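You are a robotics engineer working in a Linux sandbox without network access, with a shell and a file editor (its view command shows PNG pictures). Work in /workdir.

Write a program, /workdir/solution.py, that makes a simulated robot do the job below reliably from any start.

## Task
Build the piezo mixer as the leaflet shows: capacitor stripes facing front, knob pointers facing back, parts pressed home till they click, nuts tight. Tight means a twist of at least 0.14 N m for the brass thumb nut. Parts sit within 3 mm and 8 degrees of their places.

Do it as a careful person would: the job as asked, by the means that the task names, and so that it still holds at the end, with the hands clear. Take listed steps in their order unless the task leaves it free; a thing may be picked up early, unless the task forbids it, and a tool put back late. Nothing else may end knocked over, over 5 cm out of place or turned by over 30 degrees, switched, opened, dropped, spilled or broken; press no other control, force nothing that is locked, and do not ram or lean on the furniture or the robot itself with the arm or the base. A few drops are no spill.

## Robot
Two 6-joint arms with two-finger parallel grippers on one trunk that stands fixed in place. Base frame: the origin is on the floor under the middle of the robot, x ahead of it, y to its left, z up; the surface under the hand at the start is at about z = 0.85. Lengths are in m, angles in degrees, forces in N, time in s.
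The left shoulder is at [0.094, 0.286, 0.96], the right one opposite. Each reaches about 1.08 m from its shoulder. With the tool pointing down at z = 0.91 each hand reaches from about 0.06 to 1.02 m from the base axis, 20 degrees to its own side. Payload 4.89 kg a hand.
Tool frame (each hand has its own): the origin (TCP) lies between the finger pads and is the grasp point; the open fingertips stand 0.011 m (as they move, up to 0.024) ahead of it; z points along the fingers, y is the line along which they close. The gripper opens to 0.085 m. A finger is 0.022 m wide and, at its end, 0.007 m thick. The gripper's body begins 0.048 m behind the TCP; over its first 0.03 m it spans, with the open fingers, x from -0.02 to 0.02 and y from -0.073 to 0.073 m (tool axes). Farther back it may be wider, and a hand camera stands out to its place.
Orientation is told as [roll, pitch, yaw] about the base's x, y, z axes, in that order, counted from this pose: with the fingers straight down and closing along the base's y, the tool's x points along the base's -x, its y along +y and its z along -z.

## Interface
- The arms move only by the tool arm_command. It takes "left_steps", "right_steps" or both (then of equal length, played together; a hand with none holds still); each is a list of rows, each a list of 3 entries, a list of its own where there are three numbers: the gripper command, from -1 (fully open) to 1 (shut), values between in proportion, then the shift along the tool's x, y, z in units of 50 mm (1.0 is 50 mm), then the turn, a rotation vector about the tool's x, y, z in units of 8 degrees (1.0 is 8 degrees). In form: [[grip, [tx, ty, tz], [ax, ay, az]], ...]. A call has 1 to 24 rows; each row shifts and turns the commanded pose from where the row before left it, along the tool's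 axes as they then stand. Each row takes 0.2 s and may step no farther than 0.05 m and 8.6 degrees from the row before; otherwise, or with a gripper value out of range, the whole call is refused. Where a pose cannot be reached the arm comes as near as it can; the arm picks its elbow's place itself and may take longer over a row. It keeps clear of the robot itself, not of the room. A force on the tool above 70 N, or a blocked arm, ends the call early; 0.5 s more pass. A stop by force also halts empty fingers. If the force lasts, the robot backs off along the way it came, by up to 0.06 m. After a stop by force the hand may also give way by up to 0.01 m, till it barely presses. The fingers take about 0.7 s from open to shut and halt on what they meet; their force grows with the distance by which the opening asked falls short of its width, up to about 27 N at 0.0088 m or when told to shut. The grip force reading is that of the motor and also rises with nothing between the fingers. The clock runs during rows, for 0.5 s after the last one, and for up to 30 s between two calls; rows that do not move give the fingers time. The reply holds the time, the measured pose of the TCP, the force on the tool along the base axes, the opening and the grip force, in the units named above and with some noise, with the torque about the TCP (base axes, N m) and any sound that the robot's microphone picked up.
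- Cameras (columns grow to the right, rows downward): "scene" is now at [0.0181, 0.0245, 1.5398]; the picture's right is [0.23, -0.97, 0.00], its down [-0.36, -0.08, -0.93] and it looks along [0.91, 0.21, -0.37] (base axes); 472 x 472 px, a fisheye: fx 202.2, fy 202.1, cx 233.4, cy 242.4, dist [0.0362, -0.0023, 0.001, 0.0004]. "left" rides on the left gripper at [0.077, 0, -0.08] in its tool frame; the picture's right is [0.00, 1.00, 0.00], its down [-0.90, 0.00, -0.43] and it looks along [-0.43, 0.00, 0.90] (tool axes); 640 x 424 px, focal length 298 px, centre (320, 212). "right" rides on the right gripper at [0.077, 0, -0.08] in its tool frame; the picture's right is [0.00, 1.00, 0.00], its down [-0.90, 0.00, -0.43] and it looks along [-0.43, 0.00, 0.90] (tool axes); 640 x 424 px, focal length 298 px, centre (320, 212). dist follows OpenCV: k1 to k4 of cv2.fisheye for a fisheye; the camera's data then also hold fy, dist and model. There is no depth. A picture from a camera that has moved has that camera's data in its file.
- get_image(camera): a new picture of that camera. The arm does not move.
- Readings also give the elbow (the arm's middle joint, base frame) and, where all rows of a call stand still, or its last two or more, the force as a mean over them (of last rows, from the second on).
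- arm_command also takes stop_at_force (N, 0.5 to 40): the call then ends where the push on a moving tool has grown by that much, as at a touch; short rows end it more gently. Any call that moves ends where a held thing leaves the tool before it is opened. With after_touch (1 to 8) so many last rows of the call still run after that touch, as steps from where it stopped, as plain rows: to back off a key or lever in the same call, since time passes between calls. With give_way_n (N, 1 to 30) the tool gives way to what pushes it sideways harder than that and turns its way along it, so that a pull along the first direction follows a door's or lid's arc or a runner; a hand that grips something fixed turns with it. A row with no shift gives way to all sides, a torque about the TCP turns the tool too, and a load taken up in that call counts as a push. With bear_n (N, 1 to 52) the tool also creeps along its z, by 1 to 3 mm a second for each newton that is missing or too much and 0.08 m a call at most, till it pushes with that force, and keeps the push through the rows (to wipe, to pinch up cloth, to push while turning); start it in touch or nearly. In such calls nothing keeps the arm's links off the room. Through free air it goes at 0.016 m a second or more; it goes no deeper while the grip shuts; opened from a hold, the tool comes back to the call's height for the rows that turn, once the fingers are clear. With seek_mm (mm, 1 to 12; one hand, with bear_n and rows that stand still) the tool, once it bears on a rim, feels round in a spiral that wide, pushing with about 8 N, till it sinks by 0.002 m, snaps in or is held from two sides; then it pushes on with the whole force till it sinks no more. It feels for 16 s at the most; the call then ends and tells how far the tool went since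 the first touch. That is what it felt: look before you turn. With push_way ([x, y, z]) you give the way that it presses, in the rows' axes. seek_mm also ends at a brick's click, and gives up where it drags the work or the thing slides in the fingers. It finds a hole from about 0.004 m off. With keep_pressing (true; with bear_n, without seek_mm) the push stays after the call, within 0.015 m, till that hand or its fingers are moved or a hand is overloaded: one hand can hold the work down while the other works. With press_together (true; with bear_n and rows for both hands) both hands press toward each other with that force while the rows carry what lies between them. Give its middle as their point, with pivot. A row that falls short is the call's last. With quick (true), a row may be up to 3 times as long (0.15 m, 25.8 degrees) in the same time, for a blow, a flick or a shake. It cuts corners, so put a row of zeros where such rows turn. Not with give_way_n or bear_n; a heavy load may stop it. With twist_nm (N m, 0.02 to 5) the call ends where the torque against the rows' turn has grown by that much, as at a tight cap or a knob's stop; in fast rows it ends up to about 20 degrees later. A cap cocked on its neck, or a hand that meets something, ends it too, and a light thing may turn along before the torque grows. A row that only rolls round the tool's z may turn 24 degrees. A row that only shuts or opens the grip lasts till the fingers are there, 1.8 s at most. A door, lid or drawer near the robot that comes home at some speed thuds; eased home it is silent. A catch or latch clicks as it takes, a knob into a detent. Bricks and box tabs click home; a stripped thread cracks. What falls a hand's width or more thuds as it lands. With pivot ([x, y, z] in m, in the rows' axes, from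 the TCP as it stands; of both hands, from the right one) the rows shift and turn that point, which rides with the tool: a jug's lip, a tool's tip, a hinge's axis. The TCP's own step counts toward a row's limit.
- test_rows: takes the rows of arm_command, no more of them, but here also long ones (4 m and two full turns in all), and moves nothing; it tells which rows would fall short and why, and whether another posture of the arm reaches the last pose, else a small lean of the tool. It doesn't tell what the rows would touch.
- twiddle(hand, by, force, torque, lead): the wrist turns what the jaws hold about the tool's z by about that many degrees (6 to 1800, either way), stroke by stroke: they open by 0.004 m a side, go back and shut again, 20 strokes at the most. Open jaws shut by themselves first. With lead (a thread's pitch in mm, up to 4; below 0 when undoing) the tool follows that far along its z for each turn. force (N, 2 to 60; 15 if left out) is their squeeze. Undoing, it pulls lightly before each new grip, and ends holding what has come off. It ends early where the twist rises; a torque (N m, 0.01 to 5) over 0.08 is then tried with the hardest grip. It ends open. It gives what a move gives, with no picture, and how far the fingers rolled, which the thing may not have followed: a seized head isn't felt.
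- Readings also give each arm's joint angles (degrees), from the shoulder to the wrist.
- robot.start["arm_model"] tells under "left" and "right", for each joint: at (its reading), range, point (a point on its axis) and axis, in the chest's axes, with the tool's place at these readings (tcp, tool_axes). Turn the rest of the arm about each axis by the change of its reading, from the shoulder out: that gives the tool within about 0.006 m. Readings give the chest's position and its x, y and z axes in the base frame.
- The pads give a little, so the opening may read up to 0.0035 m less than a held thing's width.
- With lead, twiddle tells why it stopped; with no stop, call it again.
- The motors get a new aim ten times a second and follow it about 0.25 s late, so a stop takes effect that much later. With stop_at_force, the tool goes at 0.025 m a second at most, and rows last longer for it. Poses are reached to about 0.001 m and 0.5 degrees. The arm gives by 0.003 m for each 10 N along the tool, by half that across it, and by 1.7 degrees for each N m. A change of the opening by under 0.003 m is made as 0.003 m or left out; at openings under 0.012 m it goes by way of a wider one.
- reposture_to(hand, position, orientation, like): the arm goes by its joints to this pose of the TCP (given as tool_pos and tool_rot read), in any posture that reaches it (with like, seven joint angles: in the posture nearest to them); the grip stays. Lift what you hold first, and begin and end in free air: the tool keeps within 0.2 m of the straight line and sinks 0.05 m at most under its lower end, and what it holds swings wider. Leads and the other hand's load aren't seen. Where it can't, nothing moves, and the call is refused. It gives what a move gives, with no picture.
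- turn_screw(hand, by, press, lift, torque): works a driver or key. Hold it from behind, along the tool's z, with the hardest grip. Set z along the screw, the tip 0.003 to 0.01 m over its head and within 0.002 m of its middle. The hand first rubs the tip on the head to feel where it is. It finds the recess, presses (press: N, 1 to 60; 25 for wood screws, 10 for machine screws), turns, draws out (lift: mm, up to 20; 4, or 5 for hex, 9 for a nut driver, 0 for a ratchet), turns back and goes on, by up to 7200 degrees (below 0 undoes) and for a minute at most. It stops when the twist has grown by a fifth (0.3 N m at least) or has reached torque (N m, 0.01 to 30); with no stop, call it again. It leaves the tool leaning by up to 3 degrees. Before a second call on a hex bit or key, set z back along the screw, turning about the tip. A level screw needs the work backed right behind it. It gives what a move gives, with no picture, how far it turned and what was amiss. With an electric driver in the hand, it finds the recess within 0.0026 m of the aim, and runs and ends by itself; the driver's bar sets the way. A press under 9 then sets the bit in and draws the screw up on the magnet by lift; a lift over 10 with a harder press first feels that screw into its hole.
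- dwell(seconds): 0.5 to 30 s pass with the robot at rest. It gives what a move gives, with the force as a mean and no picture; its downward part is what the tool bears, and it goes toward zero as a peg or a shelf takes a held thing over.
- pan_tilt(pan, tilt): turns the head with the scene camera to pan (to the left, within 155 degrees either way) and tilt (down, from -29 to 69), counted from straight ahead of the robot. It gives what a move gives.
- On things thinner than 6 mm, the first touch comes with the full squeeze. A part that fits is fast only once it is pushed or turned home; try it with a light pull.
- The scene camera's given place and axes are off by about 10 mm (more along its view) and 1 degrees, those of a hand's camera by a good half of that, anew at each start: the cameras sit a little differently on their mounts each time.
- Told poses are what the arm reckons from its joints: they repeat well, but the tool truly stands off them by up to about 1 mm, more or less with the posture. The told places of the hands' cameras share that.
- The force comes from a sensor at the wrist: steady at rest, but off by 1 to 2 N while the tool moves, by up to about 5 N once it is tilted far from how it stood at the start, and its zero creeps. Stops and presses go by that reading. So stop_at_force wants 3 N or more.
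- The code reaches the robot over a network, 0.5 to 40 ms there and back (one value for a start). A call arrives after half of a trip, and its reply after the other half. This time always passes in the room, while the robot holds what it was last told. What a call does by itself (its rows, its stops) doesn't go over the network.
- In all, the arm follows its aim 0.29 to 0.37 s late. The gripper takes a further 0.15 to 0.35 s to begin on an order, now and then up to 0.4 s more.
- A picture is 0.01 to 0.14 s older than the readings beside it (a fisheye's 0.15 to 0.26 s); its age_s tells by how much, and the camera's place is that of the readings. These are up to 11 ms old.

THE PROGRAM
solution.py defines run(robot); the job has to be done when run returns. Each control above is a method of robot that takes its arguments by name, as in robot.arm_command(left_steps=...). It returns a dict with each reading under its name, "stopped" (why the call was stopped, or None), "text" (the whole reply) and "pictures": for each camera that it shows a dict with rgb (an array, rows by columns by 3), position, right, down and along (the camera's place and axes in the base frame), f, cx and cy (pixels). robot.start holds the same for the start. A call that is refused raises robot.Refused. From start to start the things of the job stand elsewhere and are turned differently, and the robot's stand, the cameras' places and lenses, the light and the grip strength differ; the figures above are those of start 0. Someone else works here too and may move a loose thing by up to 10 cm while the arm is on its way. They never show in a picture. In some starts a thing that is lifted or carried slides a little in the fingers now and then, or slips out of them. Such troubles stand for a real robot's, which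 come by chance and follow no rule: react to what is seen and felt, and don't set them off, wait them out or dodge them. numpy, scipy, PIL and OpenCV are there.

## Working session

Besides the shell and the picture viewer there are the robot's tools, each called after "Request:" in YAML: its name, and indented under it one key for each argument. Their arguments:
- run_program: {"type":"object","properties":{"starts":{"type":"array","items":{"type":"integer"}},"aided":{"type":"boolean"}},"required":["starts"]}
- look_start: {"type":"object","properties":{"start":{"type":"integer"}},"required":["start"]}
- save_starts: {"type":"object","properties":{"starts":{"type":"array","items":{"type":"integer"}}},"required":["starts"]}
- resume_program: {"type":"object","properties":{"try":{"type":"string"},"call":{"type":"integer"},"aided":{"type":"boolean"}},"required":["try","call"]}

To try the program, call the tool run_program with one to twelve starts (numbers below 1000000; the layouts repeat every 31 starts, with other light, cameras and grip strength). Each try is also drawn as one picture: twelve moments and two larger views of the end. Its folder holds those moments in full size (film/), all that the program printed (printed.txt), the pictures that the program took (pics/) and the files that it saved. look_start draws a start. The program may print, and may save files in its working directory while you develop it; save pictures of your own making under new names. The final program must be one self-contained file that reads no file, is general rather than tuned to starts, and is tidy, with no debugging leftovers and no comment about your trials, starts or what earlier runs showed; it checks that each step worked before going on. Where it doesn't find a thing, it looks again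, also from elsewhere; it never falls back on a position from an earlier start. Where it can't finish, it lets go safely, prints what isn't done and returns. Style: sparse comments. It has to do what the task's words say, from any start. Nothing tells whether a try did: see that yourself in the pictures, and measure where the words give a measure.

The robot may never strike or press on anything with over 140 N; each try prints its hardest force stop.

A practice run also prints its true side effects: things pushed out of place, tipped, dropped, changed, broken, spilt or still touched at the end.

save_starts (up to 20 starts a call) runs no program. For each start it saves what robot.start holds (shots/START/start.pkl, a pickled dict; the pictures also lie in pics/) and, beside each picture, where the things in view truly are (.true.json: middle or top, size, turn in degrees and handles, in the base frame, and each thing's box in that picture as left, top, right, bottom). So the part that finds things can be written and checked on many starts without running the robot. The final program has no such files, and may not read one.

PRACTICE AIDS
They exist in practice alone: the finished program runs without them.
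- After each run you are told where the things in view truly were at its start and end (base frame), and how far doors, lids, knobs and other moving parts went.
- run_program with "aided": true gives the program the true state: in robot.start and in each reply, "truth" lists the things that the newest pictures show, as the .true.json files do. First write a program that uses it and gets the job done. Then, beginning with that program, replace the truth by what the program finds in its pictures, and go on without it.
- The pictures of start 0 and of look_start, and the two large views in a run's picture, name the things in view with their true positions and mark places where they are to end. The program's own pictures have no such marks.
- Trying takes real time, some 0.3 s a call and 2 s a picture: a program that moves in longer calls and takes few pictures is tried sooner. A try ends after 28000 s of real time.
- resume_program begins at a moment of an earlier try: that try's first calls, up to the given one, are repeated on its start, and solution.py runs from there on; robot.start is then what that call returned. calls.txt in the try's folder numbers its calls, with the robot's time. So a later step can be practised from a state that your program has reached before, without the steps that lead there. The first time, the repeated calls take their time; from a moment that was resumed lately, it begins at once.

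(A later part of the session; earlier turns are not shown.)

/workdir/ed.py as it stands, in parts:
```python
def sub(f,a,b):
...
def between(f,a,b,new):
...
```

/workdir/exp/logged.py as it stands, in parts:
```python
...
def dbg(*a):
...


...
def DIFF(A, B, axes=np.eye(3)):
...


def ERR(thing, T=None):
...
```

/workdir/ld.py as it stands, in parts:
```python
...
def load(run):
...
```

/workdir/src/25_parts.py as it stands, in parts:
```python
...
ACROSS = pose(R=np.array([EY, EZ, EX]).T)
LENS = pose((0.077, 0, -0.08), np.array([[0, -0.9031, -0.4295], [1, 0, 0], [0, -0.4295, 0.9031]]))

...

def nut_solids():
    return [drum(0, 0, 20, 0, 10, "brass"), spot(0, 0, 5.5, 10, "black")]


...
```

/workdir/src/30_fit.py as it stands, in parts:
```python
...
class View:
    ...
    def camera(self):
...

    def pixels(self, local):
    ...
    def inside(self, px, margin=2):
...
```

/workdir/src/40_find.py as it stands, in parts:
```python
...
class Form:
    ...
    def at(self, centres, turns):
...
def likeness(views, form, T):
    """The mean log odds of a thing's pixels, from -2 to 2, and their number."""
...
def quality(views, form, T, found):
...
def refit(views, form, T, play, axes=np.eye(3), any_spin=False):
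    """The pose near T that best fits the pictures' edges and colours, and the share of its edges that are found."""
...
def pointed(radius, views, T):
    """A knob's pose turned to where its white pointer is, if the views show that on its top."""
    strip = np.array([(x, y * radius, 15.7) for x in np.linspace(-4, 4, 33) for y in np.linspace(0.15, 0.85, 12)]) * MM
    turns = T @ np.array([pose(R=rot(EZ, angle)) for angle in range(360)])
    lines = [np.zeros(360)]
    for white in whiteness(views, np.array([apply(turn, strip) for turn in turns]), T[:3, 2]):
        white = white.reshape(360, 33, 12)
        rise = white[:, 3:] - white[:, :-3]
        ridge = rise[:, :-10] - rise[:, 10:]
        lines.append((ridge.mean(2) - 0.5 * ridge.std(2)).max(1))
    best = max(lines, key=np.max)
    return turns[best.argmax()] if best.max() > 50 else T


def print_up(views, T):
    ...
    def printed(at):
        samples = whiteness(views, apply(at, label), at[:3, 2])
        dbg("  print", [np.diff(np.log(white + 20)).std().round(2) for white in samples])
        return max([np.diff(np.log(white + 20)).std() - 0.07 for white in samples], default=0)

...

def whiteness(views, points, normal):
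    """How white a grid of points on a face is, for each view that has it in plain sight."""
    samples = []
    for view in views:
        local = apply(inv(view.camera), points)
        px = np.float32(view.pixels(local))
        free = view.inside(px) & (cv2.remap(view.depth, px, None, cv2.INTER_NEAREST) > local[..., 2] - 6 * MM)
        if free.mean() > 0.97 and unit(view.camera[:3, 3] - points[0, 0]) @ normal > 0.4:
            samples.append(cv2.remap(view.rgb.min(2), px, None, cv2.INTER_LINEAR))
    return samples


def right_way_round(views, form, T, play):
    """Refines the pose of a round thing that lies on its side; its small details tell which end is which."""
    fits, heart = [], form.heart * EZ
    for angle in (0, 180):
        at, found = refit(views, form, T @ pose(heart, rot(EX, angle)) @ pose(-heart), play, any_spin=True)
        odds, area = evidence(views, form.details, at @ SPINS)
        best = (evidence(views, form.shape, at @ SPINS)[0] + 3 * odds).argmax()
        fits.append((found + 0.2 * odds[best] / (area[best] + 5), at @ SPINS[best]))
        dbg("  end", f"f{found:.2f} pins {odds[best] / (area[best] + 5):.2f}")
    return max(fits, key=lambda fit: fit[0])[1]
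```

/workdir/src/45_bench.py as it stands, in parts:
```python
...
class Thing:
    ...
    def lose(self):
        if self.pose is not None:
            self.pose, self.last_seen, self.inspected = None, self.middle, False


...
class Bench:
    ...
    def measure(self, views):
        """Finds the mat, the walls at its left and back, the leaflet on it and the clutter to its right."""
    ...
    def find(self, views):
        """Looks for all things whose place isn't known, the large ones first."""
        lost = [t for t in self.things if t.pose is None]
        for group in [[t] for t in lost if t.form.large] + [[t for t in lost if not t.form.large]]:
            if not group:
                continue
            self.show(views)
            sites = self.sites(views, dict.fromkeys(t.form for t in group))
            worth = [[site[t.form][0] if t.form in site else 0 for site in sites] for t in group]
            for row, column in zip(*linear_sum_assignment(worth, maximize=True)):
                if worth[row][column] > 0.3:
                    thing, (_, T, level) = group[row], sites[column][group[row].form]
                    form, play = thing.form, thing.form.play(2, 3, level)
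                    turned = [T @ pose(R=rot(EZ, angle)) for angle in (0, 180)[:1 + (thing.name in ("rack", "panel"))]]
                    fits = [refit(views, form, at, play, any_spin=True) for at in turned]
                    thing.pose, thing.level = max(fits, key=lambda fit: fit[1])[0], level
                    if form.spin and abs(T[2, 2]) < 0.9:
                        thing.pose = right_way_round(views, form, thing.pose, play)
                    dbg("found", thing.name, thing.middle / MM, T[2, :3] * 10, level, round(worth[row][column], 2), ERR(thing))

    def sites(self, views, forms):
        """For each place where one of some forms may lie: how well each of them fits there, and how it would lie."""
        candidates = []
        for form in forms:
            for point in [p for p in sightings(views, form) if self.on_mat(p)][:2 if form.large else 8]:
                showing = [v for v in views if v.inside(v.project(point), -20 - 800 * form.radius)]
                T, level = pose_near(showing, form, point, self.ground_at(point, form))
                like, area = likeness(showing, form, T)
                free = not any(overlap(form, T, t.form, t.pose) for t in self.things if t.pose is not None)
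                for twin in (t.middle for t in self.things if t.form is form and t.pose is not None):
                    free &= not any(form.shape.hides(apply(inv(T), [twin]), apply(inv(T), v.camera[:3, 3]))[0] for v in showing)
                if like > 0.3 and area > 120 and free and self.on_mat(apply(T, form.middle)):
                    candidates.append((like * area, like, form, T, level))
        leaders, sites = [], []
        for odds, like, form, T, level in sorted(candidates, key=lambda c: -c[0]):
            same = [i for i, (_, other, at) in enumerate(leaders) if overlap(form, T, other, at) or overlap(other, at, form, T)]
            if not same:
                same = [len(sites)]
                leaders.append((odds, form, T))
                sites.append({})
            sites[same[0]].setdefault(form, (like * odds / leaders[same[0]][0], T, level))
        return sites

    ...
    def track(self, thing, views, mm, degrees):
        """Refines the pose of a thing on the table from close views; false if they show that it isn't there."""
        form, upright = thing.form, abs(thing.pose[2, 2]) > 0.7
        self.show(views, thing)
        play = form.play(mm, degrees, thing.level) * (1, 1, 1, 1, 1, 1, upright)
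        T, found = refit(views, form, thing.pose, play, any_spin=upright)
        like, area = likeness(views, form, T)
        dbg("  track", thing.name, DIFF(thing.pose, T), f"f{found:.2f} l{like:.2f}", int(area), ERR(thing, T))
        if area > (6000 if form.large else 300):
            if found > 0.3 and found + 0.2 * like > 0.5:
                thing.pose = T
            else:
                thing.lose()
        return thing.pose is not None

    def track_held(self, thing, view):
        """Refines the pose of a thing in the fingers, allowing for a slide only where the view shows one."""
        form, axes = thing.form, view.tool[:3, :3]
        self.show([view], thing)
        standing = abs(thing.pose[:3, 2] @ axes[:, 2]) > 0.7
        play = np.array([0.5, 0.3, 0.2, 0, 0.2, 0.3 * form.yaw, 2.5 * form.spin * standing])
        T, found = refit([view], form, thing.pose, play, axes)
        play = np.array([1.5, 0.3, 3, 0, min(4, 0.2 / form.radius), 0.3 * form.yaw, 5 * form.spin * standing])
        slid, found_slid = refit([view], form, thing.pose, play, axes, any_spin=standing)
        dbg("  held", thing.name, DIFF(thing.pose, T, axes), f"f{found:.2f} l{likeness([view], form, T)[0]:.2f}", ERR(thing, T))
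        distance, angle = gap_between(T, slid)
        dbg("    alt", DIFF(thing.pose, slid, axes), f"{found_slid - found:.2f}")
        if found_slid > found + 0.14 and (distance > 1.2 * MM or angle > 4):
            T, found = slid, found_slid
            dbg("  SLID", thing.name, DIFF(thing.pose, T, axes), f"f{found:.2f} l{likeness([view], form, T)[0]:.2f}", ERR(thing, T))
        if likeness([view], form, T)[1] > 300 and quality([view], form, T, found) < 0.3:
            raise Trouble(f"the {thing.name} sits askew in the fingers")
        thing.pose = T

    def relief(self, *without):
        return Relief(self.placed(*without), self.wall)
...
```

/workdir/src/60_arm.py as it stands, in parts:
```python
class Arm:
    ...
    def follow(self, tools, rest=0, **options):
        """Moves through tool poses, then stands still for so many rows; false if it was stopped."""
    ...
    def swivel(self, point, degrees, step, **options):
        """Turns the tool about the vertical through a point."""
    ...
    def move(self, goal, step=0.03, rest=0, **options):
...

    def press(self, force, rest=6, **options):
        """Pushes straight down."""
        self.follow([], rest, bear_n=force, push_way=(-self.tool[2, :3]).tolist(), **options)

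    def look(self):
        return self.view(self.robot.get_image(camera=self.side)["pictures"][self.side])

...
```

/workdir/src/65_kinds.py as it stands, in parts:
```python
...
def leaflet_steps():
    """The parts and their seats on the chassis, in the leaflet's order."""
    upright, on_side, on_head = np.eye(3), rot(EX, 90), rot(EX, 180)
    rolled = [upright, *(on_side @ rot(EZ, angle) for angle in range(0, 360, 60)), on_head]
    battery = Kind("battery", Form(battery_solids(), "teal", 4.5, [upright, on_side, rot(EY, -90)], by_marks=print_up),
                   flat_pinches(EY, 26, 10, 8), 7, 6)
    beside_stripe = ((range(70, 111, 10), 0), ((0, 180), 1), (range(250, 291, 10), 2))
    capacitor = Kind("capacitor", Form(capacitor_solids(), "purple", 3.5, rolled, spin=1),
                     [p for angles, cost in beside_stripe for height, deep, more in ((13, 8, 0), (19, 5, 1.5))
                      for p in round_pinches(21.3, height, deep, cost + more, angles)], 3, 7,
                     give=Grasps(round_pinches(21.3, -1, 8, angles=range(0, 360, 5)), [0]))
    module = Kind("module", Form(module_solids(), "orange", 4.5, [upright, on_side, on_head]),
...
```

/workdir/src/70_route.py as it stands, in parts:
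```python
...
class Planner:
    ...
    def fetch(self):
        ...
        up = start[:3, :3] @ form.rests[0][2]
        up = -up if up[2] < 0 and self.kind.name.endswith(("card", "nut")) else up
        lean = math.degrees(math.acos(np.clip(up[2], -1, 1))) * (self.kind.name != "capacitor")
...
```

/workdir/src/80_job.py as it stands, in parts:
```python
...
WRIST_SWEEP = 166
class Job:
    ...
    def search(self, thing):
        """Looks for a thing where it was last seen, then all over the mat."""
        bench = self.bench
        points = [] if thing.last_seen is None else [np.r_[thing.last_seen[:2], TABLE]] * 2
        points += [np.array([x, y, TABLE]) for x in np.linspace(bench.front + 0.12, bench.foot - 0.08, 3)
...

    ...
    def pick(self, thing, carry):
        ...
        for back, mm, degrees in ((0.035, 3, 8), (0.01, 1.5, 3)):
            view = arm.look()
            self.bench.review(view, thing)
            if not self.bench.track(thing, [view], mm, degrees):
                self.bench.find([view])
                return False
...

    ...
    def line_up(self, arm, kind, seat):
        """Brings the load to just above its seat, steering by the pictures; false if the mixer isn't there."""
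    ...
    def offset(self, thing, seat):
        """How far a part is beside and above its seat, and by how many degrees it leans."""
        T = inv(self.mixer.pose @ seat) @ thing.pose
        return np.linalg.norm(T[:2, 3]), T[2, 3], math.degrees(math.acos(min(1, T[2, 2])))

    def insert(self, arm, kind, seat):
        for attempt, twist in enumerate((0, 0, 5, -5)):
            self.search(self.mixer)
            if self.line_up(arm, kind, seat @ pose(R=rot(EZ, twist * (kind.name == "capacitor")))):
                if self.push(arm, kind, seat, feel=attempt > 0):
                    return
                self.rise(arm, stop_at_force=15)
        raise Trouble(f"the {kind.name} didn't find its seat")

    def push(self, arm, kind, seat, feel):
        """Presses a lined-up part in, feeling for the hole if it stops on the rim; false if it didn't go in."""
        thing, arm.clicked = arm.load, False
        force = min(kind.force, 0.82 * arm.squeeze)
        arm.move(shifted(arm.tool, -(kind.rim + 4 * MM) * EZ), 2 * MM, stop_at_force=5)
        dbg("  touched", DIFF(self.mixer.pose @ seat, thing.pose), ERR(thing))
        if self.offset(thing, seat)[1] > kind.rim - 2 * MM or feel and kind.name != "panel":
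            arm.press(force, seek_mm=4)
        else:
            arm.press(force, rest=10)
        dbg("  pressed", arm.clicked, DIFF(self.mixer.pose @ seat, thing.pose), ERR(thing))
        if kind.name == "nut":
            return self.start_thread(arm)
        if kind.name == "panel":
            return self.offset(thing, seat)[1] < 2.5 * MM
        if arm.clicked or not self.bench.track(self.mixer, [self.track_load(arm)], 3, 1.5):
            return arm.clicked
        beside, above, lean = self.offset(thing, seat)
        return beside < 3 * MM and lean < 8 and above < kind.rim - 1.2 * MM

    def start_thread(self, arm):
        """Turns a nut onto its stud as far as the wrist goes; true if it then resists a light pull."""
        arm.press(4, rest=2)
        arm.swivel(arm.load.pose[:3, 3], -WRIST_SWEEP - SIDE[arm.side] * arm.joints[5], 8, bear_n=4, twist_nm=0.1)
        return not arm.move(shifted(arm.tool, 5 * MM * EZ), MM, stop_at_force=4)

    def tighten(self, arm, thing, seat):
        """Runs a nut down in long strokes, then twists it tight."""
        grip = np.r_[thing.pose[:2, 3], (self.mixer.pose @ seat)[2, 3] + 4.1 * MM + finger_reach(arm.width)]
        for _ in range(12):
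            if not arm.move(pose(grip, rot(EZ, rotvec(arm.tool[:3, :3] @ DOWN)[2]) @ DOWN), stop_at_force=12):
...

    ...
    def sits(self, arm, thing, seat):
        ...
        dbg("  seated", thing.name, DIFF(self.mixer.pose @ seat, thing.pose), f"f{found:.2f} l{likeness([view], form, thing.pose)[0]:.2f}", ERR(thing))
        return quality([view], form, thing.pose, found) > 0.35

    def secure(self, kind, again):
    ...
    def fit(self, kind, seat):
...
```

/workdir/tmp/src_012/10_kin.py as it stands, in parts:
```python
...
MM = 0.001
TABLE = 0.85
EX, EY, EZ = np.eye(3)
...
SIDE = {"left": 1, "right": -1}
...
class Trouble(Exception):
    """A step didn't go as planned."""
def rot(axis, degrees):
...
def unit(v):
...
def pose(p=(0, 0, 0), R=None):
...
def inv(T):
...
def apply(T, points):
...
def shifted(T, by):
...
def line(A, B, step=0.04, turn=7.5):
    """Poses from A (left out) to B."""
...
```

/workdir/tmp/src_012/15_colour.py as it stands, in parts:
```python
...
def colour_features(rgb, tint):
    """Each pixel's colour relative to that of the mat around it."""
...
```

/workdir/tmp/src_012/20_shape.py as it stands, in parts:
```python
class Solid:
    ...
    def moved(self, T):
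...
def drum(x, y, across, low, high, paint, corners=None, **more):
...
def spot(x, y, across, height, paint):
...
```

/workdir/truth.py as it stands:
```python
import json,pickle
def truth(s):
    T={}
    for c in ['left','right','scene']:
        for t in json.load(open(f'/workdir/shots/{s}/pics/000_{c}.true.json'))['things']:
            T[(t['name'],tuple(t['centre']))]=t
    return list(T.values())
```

```bash
cd /workdir && export OMP_NUM_THREADS=1 PYTHONPATH=/workdir:$PYTHONPATH && cat ed.py && grep -h -A1 "touched" runs/017_start{6,7,8,10,13}/out.txt >/dev/null; grep -h "pressed False" runs/017_start{6,7,8,10,13}/out.txt | awk '{print $0}' | sed -E 's/.*False \[ *([^]]*)\].*/\1/' | awk '{printf "%s ", $3}'; echo; python - <<'E'
from ed import *
between('80','    def insert(self','    def tighten(self','''    def insert(self, arm, kind, seat):
        for attempt, twist in enumerate((0, 0, 5, -5)):
            self.search(self.mixer)
            turned = seat @ pose(R=rot(EZ, twist * (kind.name == "capacitor")))
            if self.line_up(arm, kind, turned) and self.push(arm, kind, seat, attempt):
                return
        raise Trouble(f"the {kind.name} didn't find its seat")

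    def push(self, arm, kind, seat, attempt):
        """Presses a lined-up part in, feeling for the hole if it stops on the rim; false if it didn't go in."""
        thing, arm.clicked = arm.load, False
        force = min(kind.force, (0.82 + 0.06 * attempt) * arm.squeeze)
        arm.move(shifted(arm.tool, -(kind.rim + 4 * MM) * EZ), 2 * MM, stop_at_force=5)
        dbg("  touched", DIFF(self.mixer.pose @ seat, thing.pose), ERR(thing))
        if self.offset(thing, seat)[1] > kind.rim - 2 * MM or attempt and kind.name != "panel":
            arm.seek(force, 2 + attempt, undo_drift=kind.name not in ("nut", "panel"))
        if not arm.clicked:
            arm.press(force, rest=10)
        dbg("  pressed", arm.clicked, DIFF(self.mixer.pose @ seat, thing.pose), ERR(thing))
        if kind.name == "nut":
            return self.start_thread(arm, seat)
        if kind.name == "panel":
            return self.offset(thing, seat)[1] < 2.5 * MM
        if arm.clicked:
            return True
        seen = self.bench.track_held(thing, arm.look())
        beside, above, lean = self.offset(thing, seat)
        return seen and beside < 3 * MM and lean < 8 and above < kind.rim - 2.5 * MM or arm.tug()

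    def start_thread(self, arm, seat):
        """Turns a nut onto its stud as far as the wrist goes; true if it has caught."""
        if self.offset(arm.load, seat)[1] < 2.8 * MM:
            arm.held = arm.held @ NUT_OVER
            raise Trouble("the nut slides over the thread, so it is upside down")
        arm.press(4, rest=2)
        arm.swivel(arm.load.pose[:3, 3], -WRIST_SWEEP - SIDE[arm.side] * arm.joints[5], 8, bear_n=4, twist_nm=0.1)
        return arm.tug()

''')
between('60','    def press(self','    def look(self','''    def press(self, force, rest=6, way=(), **options):
        """Pushes straight down."""
        self.follow(list(way), rest, bear_n=force, push_way=(-self.tool[2, :3]).tolist(), **options)

    def seek(self, force, mm, undo_drift):
        """Feels for a hole and presses into it. Caught pins tip a part in the fingers; going back rights it."""
        start = self.tool
        self.press(force, seek_mm=mm)
        drift = (self.tool - start)[:3, 3] * (1, 1, 0)
        if undo_drift and not self.clicked and np.linalg.norm(drift) > 1.2 * MM:
            self.press(6, 2, line(self.tool, shifted(self.tool, 0.6 * MM * unit(drift) - drift), MM))

    def tug(self):
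        """Pulls up lightly; true if the load is fast."""
        return not self.move(shifted(self.tool, 5 * MM * EZ), MM, stop_at_force=4)

''')
sub('80','''        view = arm.look()
        self.bench.track_held(arm.load, view)
''','''        view = arm.look()
        if not self.bench.track_held(arm.load, view):
            raise Trouble(f"the {arm.load.name} sits askew in the fingers")
''')
sub('45','''        if likeness([view], form, T)[1] > 300 and quality([view], form, T, found) < 0.3:
            raise Trouble(f"the {thing.name} sits askew in the fingers")
        thing.pose = T
''','''        if likeness([view], form, T)[1] > 300 and quality([view], form, T, found) < 0.3:
            return False
        thing.pose = T
        return True
''')
sub('45','''allowing for a slide only where the view shows one."""''','''allowing for a slide where the view shows one; false if none fits."""''')
# nut's sense
sub('25','''def nut_solids():
    return [drum(0, 0, 20, 0, 10, "brass"), spot(0, 0, 5.5, 10, "black")]''','''def nut_solids():
    hole = spot(0, 0, 5.5, 10, "black")
    return [drum(0, 0, 20, 0, 10, "brass"), hole, hole.moved(NUT_OVER)]''')
sub('25','''LENS = pose(''','''NUT_OVER = pose(10 * MM * EZ, rot(EX, 180))
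LENS = pose(''')
sub('45','self.pose, self.last_seen, self.inspected = None, self.middle, False','self.pose, self.last_seen, self.inspected = None, self.pose, False')
sub('80','[np.r_[thing.last_seen[:2], TABLE]] * 2','[np.r_[thing.last_seen[:2, 3], TABLE]] * 2')
sub('70','''up = -up if up[2] < 0 and self.kind.name.endswith(("card", "nut")) else up''','''up = -up if up[2] < 0 and self.kind.name.endswith("card") else up''')
between('45','''                    thing, (_, T, level) = group[row]''','''    def sites(self''','''                    self.place(group[row], views, *sites[column][group[row].form][1:])
                    dbg("found", group[row].name, group[row].middle / MM, group[row].pose[2, :3] * 10, group[row].level, round(worth[row][column], 2), ERR(group[row]))

    def place(self, thing, views, T, level):
        """Settles the pose of a thing that was found; a nut looks alike from both sides, so it keeps its last sense."""
        form, play = thing.form, thing.form.play(2, 3, level)
        turns = (0, 180) if thing.name in ("rack", "panel") else (0,)
        fits = [refit(views, form, T @ pose(R=rot(EZ, turn)), play, any_spin=True) for turn in turns]
        T = max(fits, key=lambda fit: fit[1])[0]
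        if form.spin and abs(T[2, 2]) < 0.9:
            T = right_way_round(views, form, T, play)
        if thing.name == "nut" and T[:3, 2] @ (EZ if thing.last_seen is None else thing.last_seen[:3, 2]) < 0:
            T = T @ NUT_OVER
        thing.pose, thing.level = T, level

''')
# lid
between('40','def whiteness(','def right_way_round','''def lid_up(views, T):
    """A capacitor's pose, turned end for end if the views show its purple foot where the lid should be, or the reverse."""
    face, votes = np.array([[(x, y, 0) for x in range(-5, 6)] for y in range(-5, 6)]) * MM, 0
    for end, height in ((1, 24.9 * MM), (-1, 0)):
        for blue in on_face(views, apply(T, face + height * EZ), end * T[:3, 2], blueness):
            votes += end * (0.025 - np.median(blue))
    return T if votes >= 0 else T @ pose(24.5 * MM * EZ, rot(EY, 180))


def whiteness(view):
    return view.rgb.min(2)


def blueness(view):
    return colour_features(view.rgb, view.tint)[..., 1]


def on_face(views, points, normal, measure):
    """A measure of colour at a grid of points on a face, for each view that has it in plain sight."""
    samples = []
    for view in views:
        local = apply(inv(view.camera), points)
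        px = np.float32(view.pixels(local))
        free = view.inside(px) & (cv2.remap(view.depth, px, None, cv2.INTER_NEAREST) > local[..., 2] - 6 * MM)
        if free.mean() > 0.97 and unit(view.camera[:3, 3] - points[0, 0]) @ normal > 0.4:
            samples.append(cv2.remap(np.float32(measure(view)), px, None, cv2.INTER_LINEAR))
    return samples


''')
sub('40','whiteness(views, np.array([apply(turn, strip) for turn in turns]), T[:3, 2])','on_face(views, np.array([apply(turn, strip) for turn in turns]), T[:3, 2], whiteness)')
sub('40','whiteness(views, apply(at, label), at[:3, 2])','on_face(views, apply(at, label), at[:3, 2], whiteness)')
sub('40','''        dbg("  print", [np.diff(np.log(white + 20)).std().round(2) for white in samples])
''','')
sub('65','"purple", 3.5, rolled, spin=1)','"purple", 3.5, rolled, spin=1, by_marks=lid_up)')
sub('65','((13, 8, 0), (19, 5, 1.5))','((13, 10, 0), (19, 5, 1.5))')
sub('45','''        T, found = refit(views, form, thing.pose, play, any_spin=upright)
''','''        T, found = refit(views, form, thing.pose, play, any_spin=upright)
        if form.by_marks and not upright:
            T = form.by_marks(views, T)
''')
sub('80','''        return quality([view], form, thing.pose, found) > 0.35
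''','''        _, above, lean = self.offset(thing, seat)
        return quality([view], form, thing.pose, found) > 0.35 and above < self.kinds[form].rim - 1.5 * MM and lean < 20
''')
sub('80','math.degrees(math.acos(min(1, T[2, 2])))','math.degrees(math.acos(np.clip(T[2, 2], -1, 1)))')
E
cat tmp/k9.py | head -30; cat mkb.py pt.py
```

```text
def sub(f,a,b):
    import glob
    f=glob.glob(f'/workdir/src/{f}*')[0] if f.isdigit() else f
    s=open(f).read();assert s.count(a)==1,(f,s.count(a),a);open(f,'w').write(s.replace(a,b))
def between(f,a,b,new):
    "replaces from the start of a up to (not including) b"
    import glob
    f=glob.glob(f'/workdir/src/{f}*')[0] if f.isdigit() else f
    s=open(f).read();assert s.count(a)==1,(f,s.count(a),a);i=s.index(a);j=s.index(b,i+1) if b else len(s);open(f,'w').write(s[:i]+new+s[j:])
6.3 -0. 5.4 5. 5.4 5.1 0.4 1.5 -0.7 0. 5.3 5.5 5. 5.5 0.4 0.1 5.2 5.3 5.4 5.5 0.4 5. 5.1 5.3 5.4 -0.7 5.3 4.6 5.3 5.2 
from rec import *
import rec,dev
L=[]
def dbg2(*a): L.append(a)
dev.dbg=dbg2;dev.DIFF=lambda A,B,axes=np.eye(3):np.r_[axes.T @ (B[:3, 3] - A[:3, 3]) / MM, axes.T @ rotvec(B[:3, :3] @ A[:3, :3].T)].round(1)
for run in sys.argv[1:]:
    for n,name,b,args,truth,tn in records(run):
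        if name=='track_held' and 'knob' not in tn:
            a=args();t=a[0];L.clear();T0=t.pose
            try: b.track_held(*a)
            except Trouble as e: print(run,n,e,L[0][3],likeness([a[1]],t.form,T0)[1]);continue
            if float(L[1][2])>0.05:
                tr=truth_of(truth,t)
                print(run[-2:],n,tn,L[0][3],'alt',L[1][1][[0,2,4]],L[1][2],'SLID' if len(L)>2 else '', np.round((apply(T0,t.form.middle)-tr['centre'])*1000,1) if tr else '',tr and tr['tilt'],round(np.degrees(np.arccos(T0[2,2].clip(-1,1)))))
"cache the bench after the survey: mkb.py run..."
from dev import *
from ev import compare
for run in sys.argv[1:]:
    job=Job(Stub(calls(run)[0][2]));B=job.bench;V=[v for _,_,v,_,_ in views_of(run)][:6]
    B.measure(V);B.find(V);s=int(run.split('start')[1])%31
    print(s,*compare(B.things,all_truth(run)),sep=' | ',flush=True)
    pickle.dump(([(t.pose,t.level) for t in B.things],{k:v for k,v in vars(B).items() if k!='things'}),open(f'/workdir/tmp/bench{s}.pkl','wb'))
from dev import *
from truth import truth
def layout(s):
    job=Job(Stub(pickle.load(open(f'/workdir/shots/{s}/start.pkl','rb'))));found,rest=pickle.load(open(f'/workdir/tmp/bench{s}.pkl','rb'))
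    for th,(P,l) in zip(job.bench.things,found): th.pose,th.level=P,l
    vars(job.bench).update(rest);return job
def desc(c): return f"{c.arm.side[0].upper()}{c.cost:.1f}"
if __name__=='__main__':
  for s in map(int,sys.argv[1:]):
    job=layout(s);out=[];t=time.time()
    for kind,seat in job.steps:
        o=''
        for _ in range(4):
            if all(t.pose is None for t in job.bench.things if t.form is kind.form): o='LOST';thing=next(t for t in job.bench.things if t.form is kind.form);break
            try: thing,route,final=job.plan(kind,seat)
            except Trouble as e: o+='FAIL';thing=next(t for t in job.bench.things if t.form is kind.form);break
            o+=('' if thing.form is kind.form else thing.name)+'>'.join(map(desc,route))
            if final: break
            o+='~~' if route[0].loose else '~';thing.pose=route[0].end if not route[0].loose or thing.level else thing.form.lying(route[0].end[:3,3],thing.form.rests[-2:-1],360)[0]
        out+=[kind.name[:3]+kind.name.split()[-1][0]+':'+o] if len(o)>4 or o[-3:]>'2.5' else []
        job.bench.things.remove(thing)
        solids=job.mixer.form.shape.solids+[x.moved(seat) for x in thing.form.shape.solids]
        job.mixer.form=Form(solids,'grey' if any(x.paint=='grey' for x in solids) else 'board',9)
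    print(s,round(time.time()-t),'s',*out,flush=True)
```

```bash
cd /workdir && ls && wc -l src/*
```

```text
ba.py
build.py
dev.py
ed.py
ev.py
evall.sh
exp
fake.py
fitcol.py
fitpar.py
ins.py
ld.py
mkb.py
mont.py
mv.py
pics
pt.py
pv.py
rec.py
runs
sh.sh
shots
show.sh
sm.py
solution.py
src
start0
tmp
tr.py
truth.py
   124 src/10_kin.py
    74 src/15_colour.py
   153 src/20_shape.py
   121 src/25_parts.py
   196 src/30_fit.py
   229 src/40_find.py
   198 src/45_bench.py
    93 src/50_room.py
   121 src/55_grasp.py
   113 src/60_arm.py
    56 src/65_kinds.py
    91 src/70_route.py
   478 src/80_job.py
  2047 total
```

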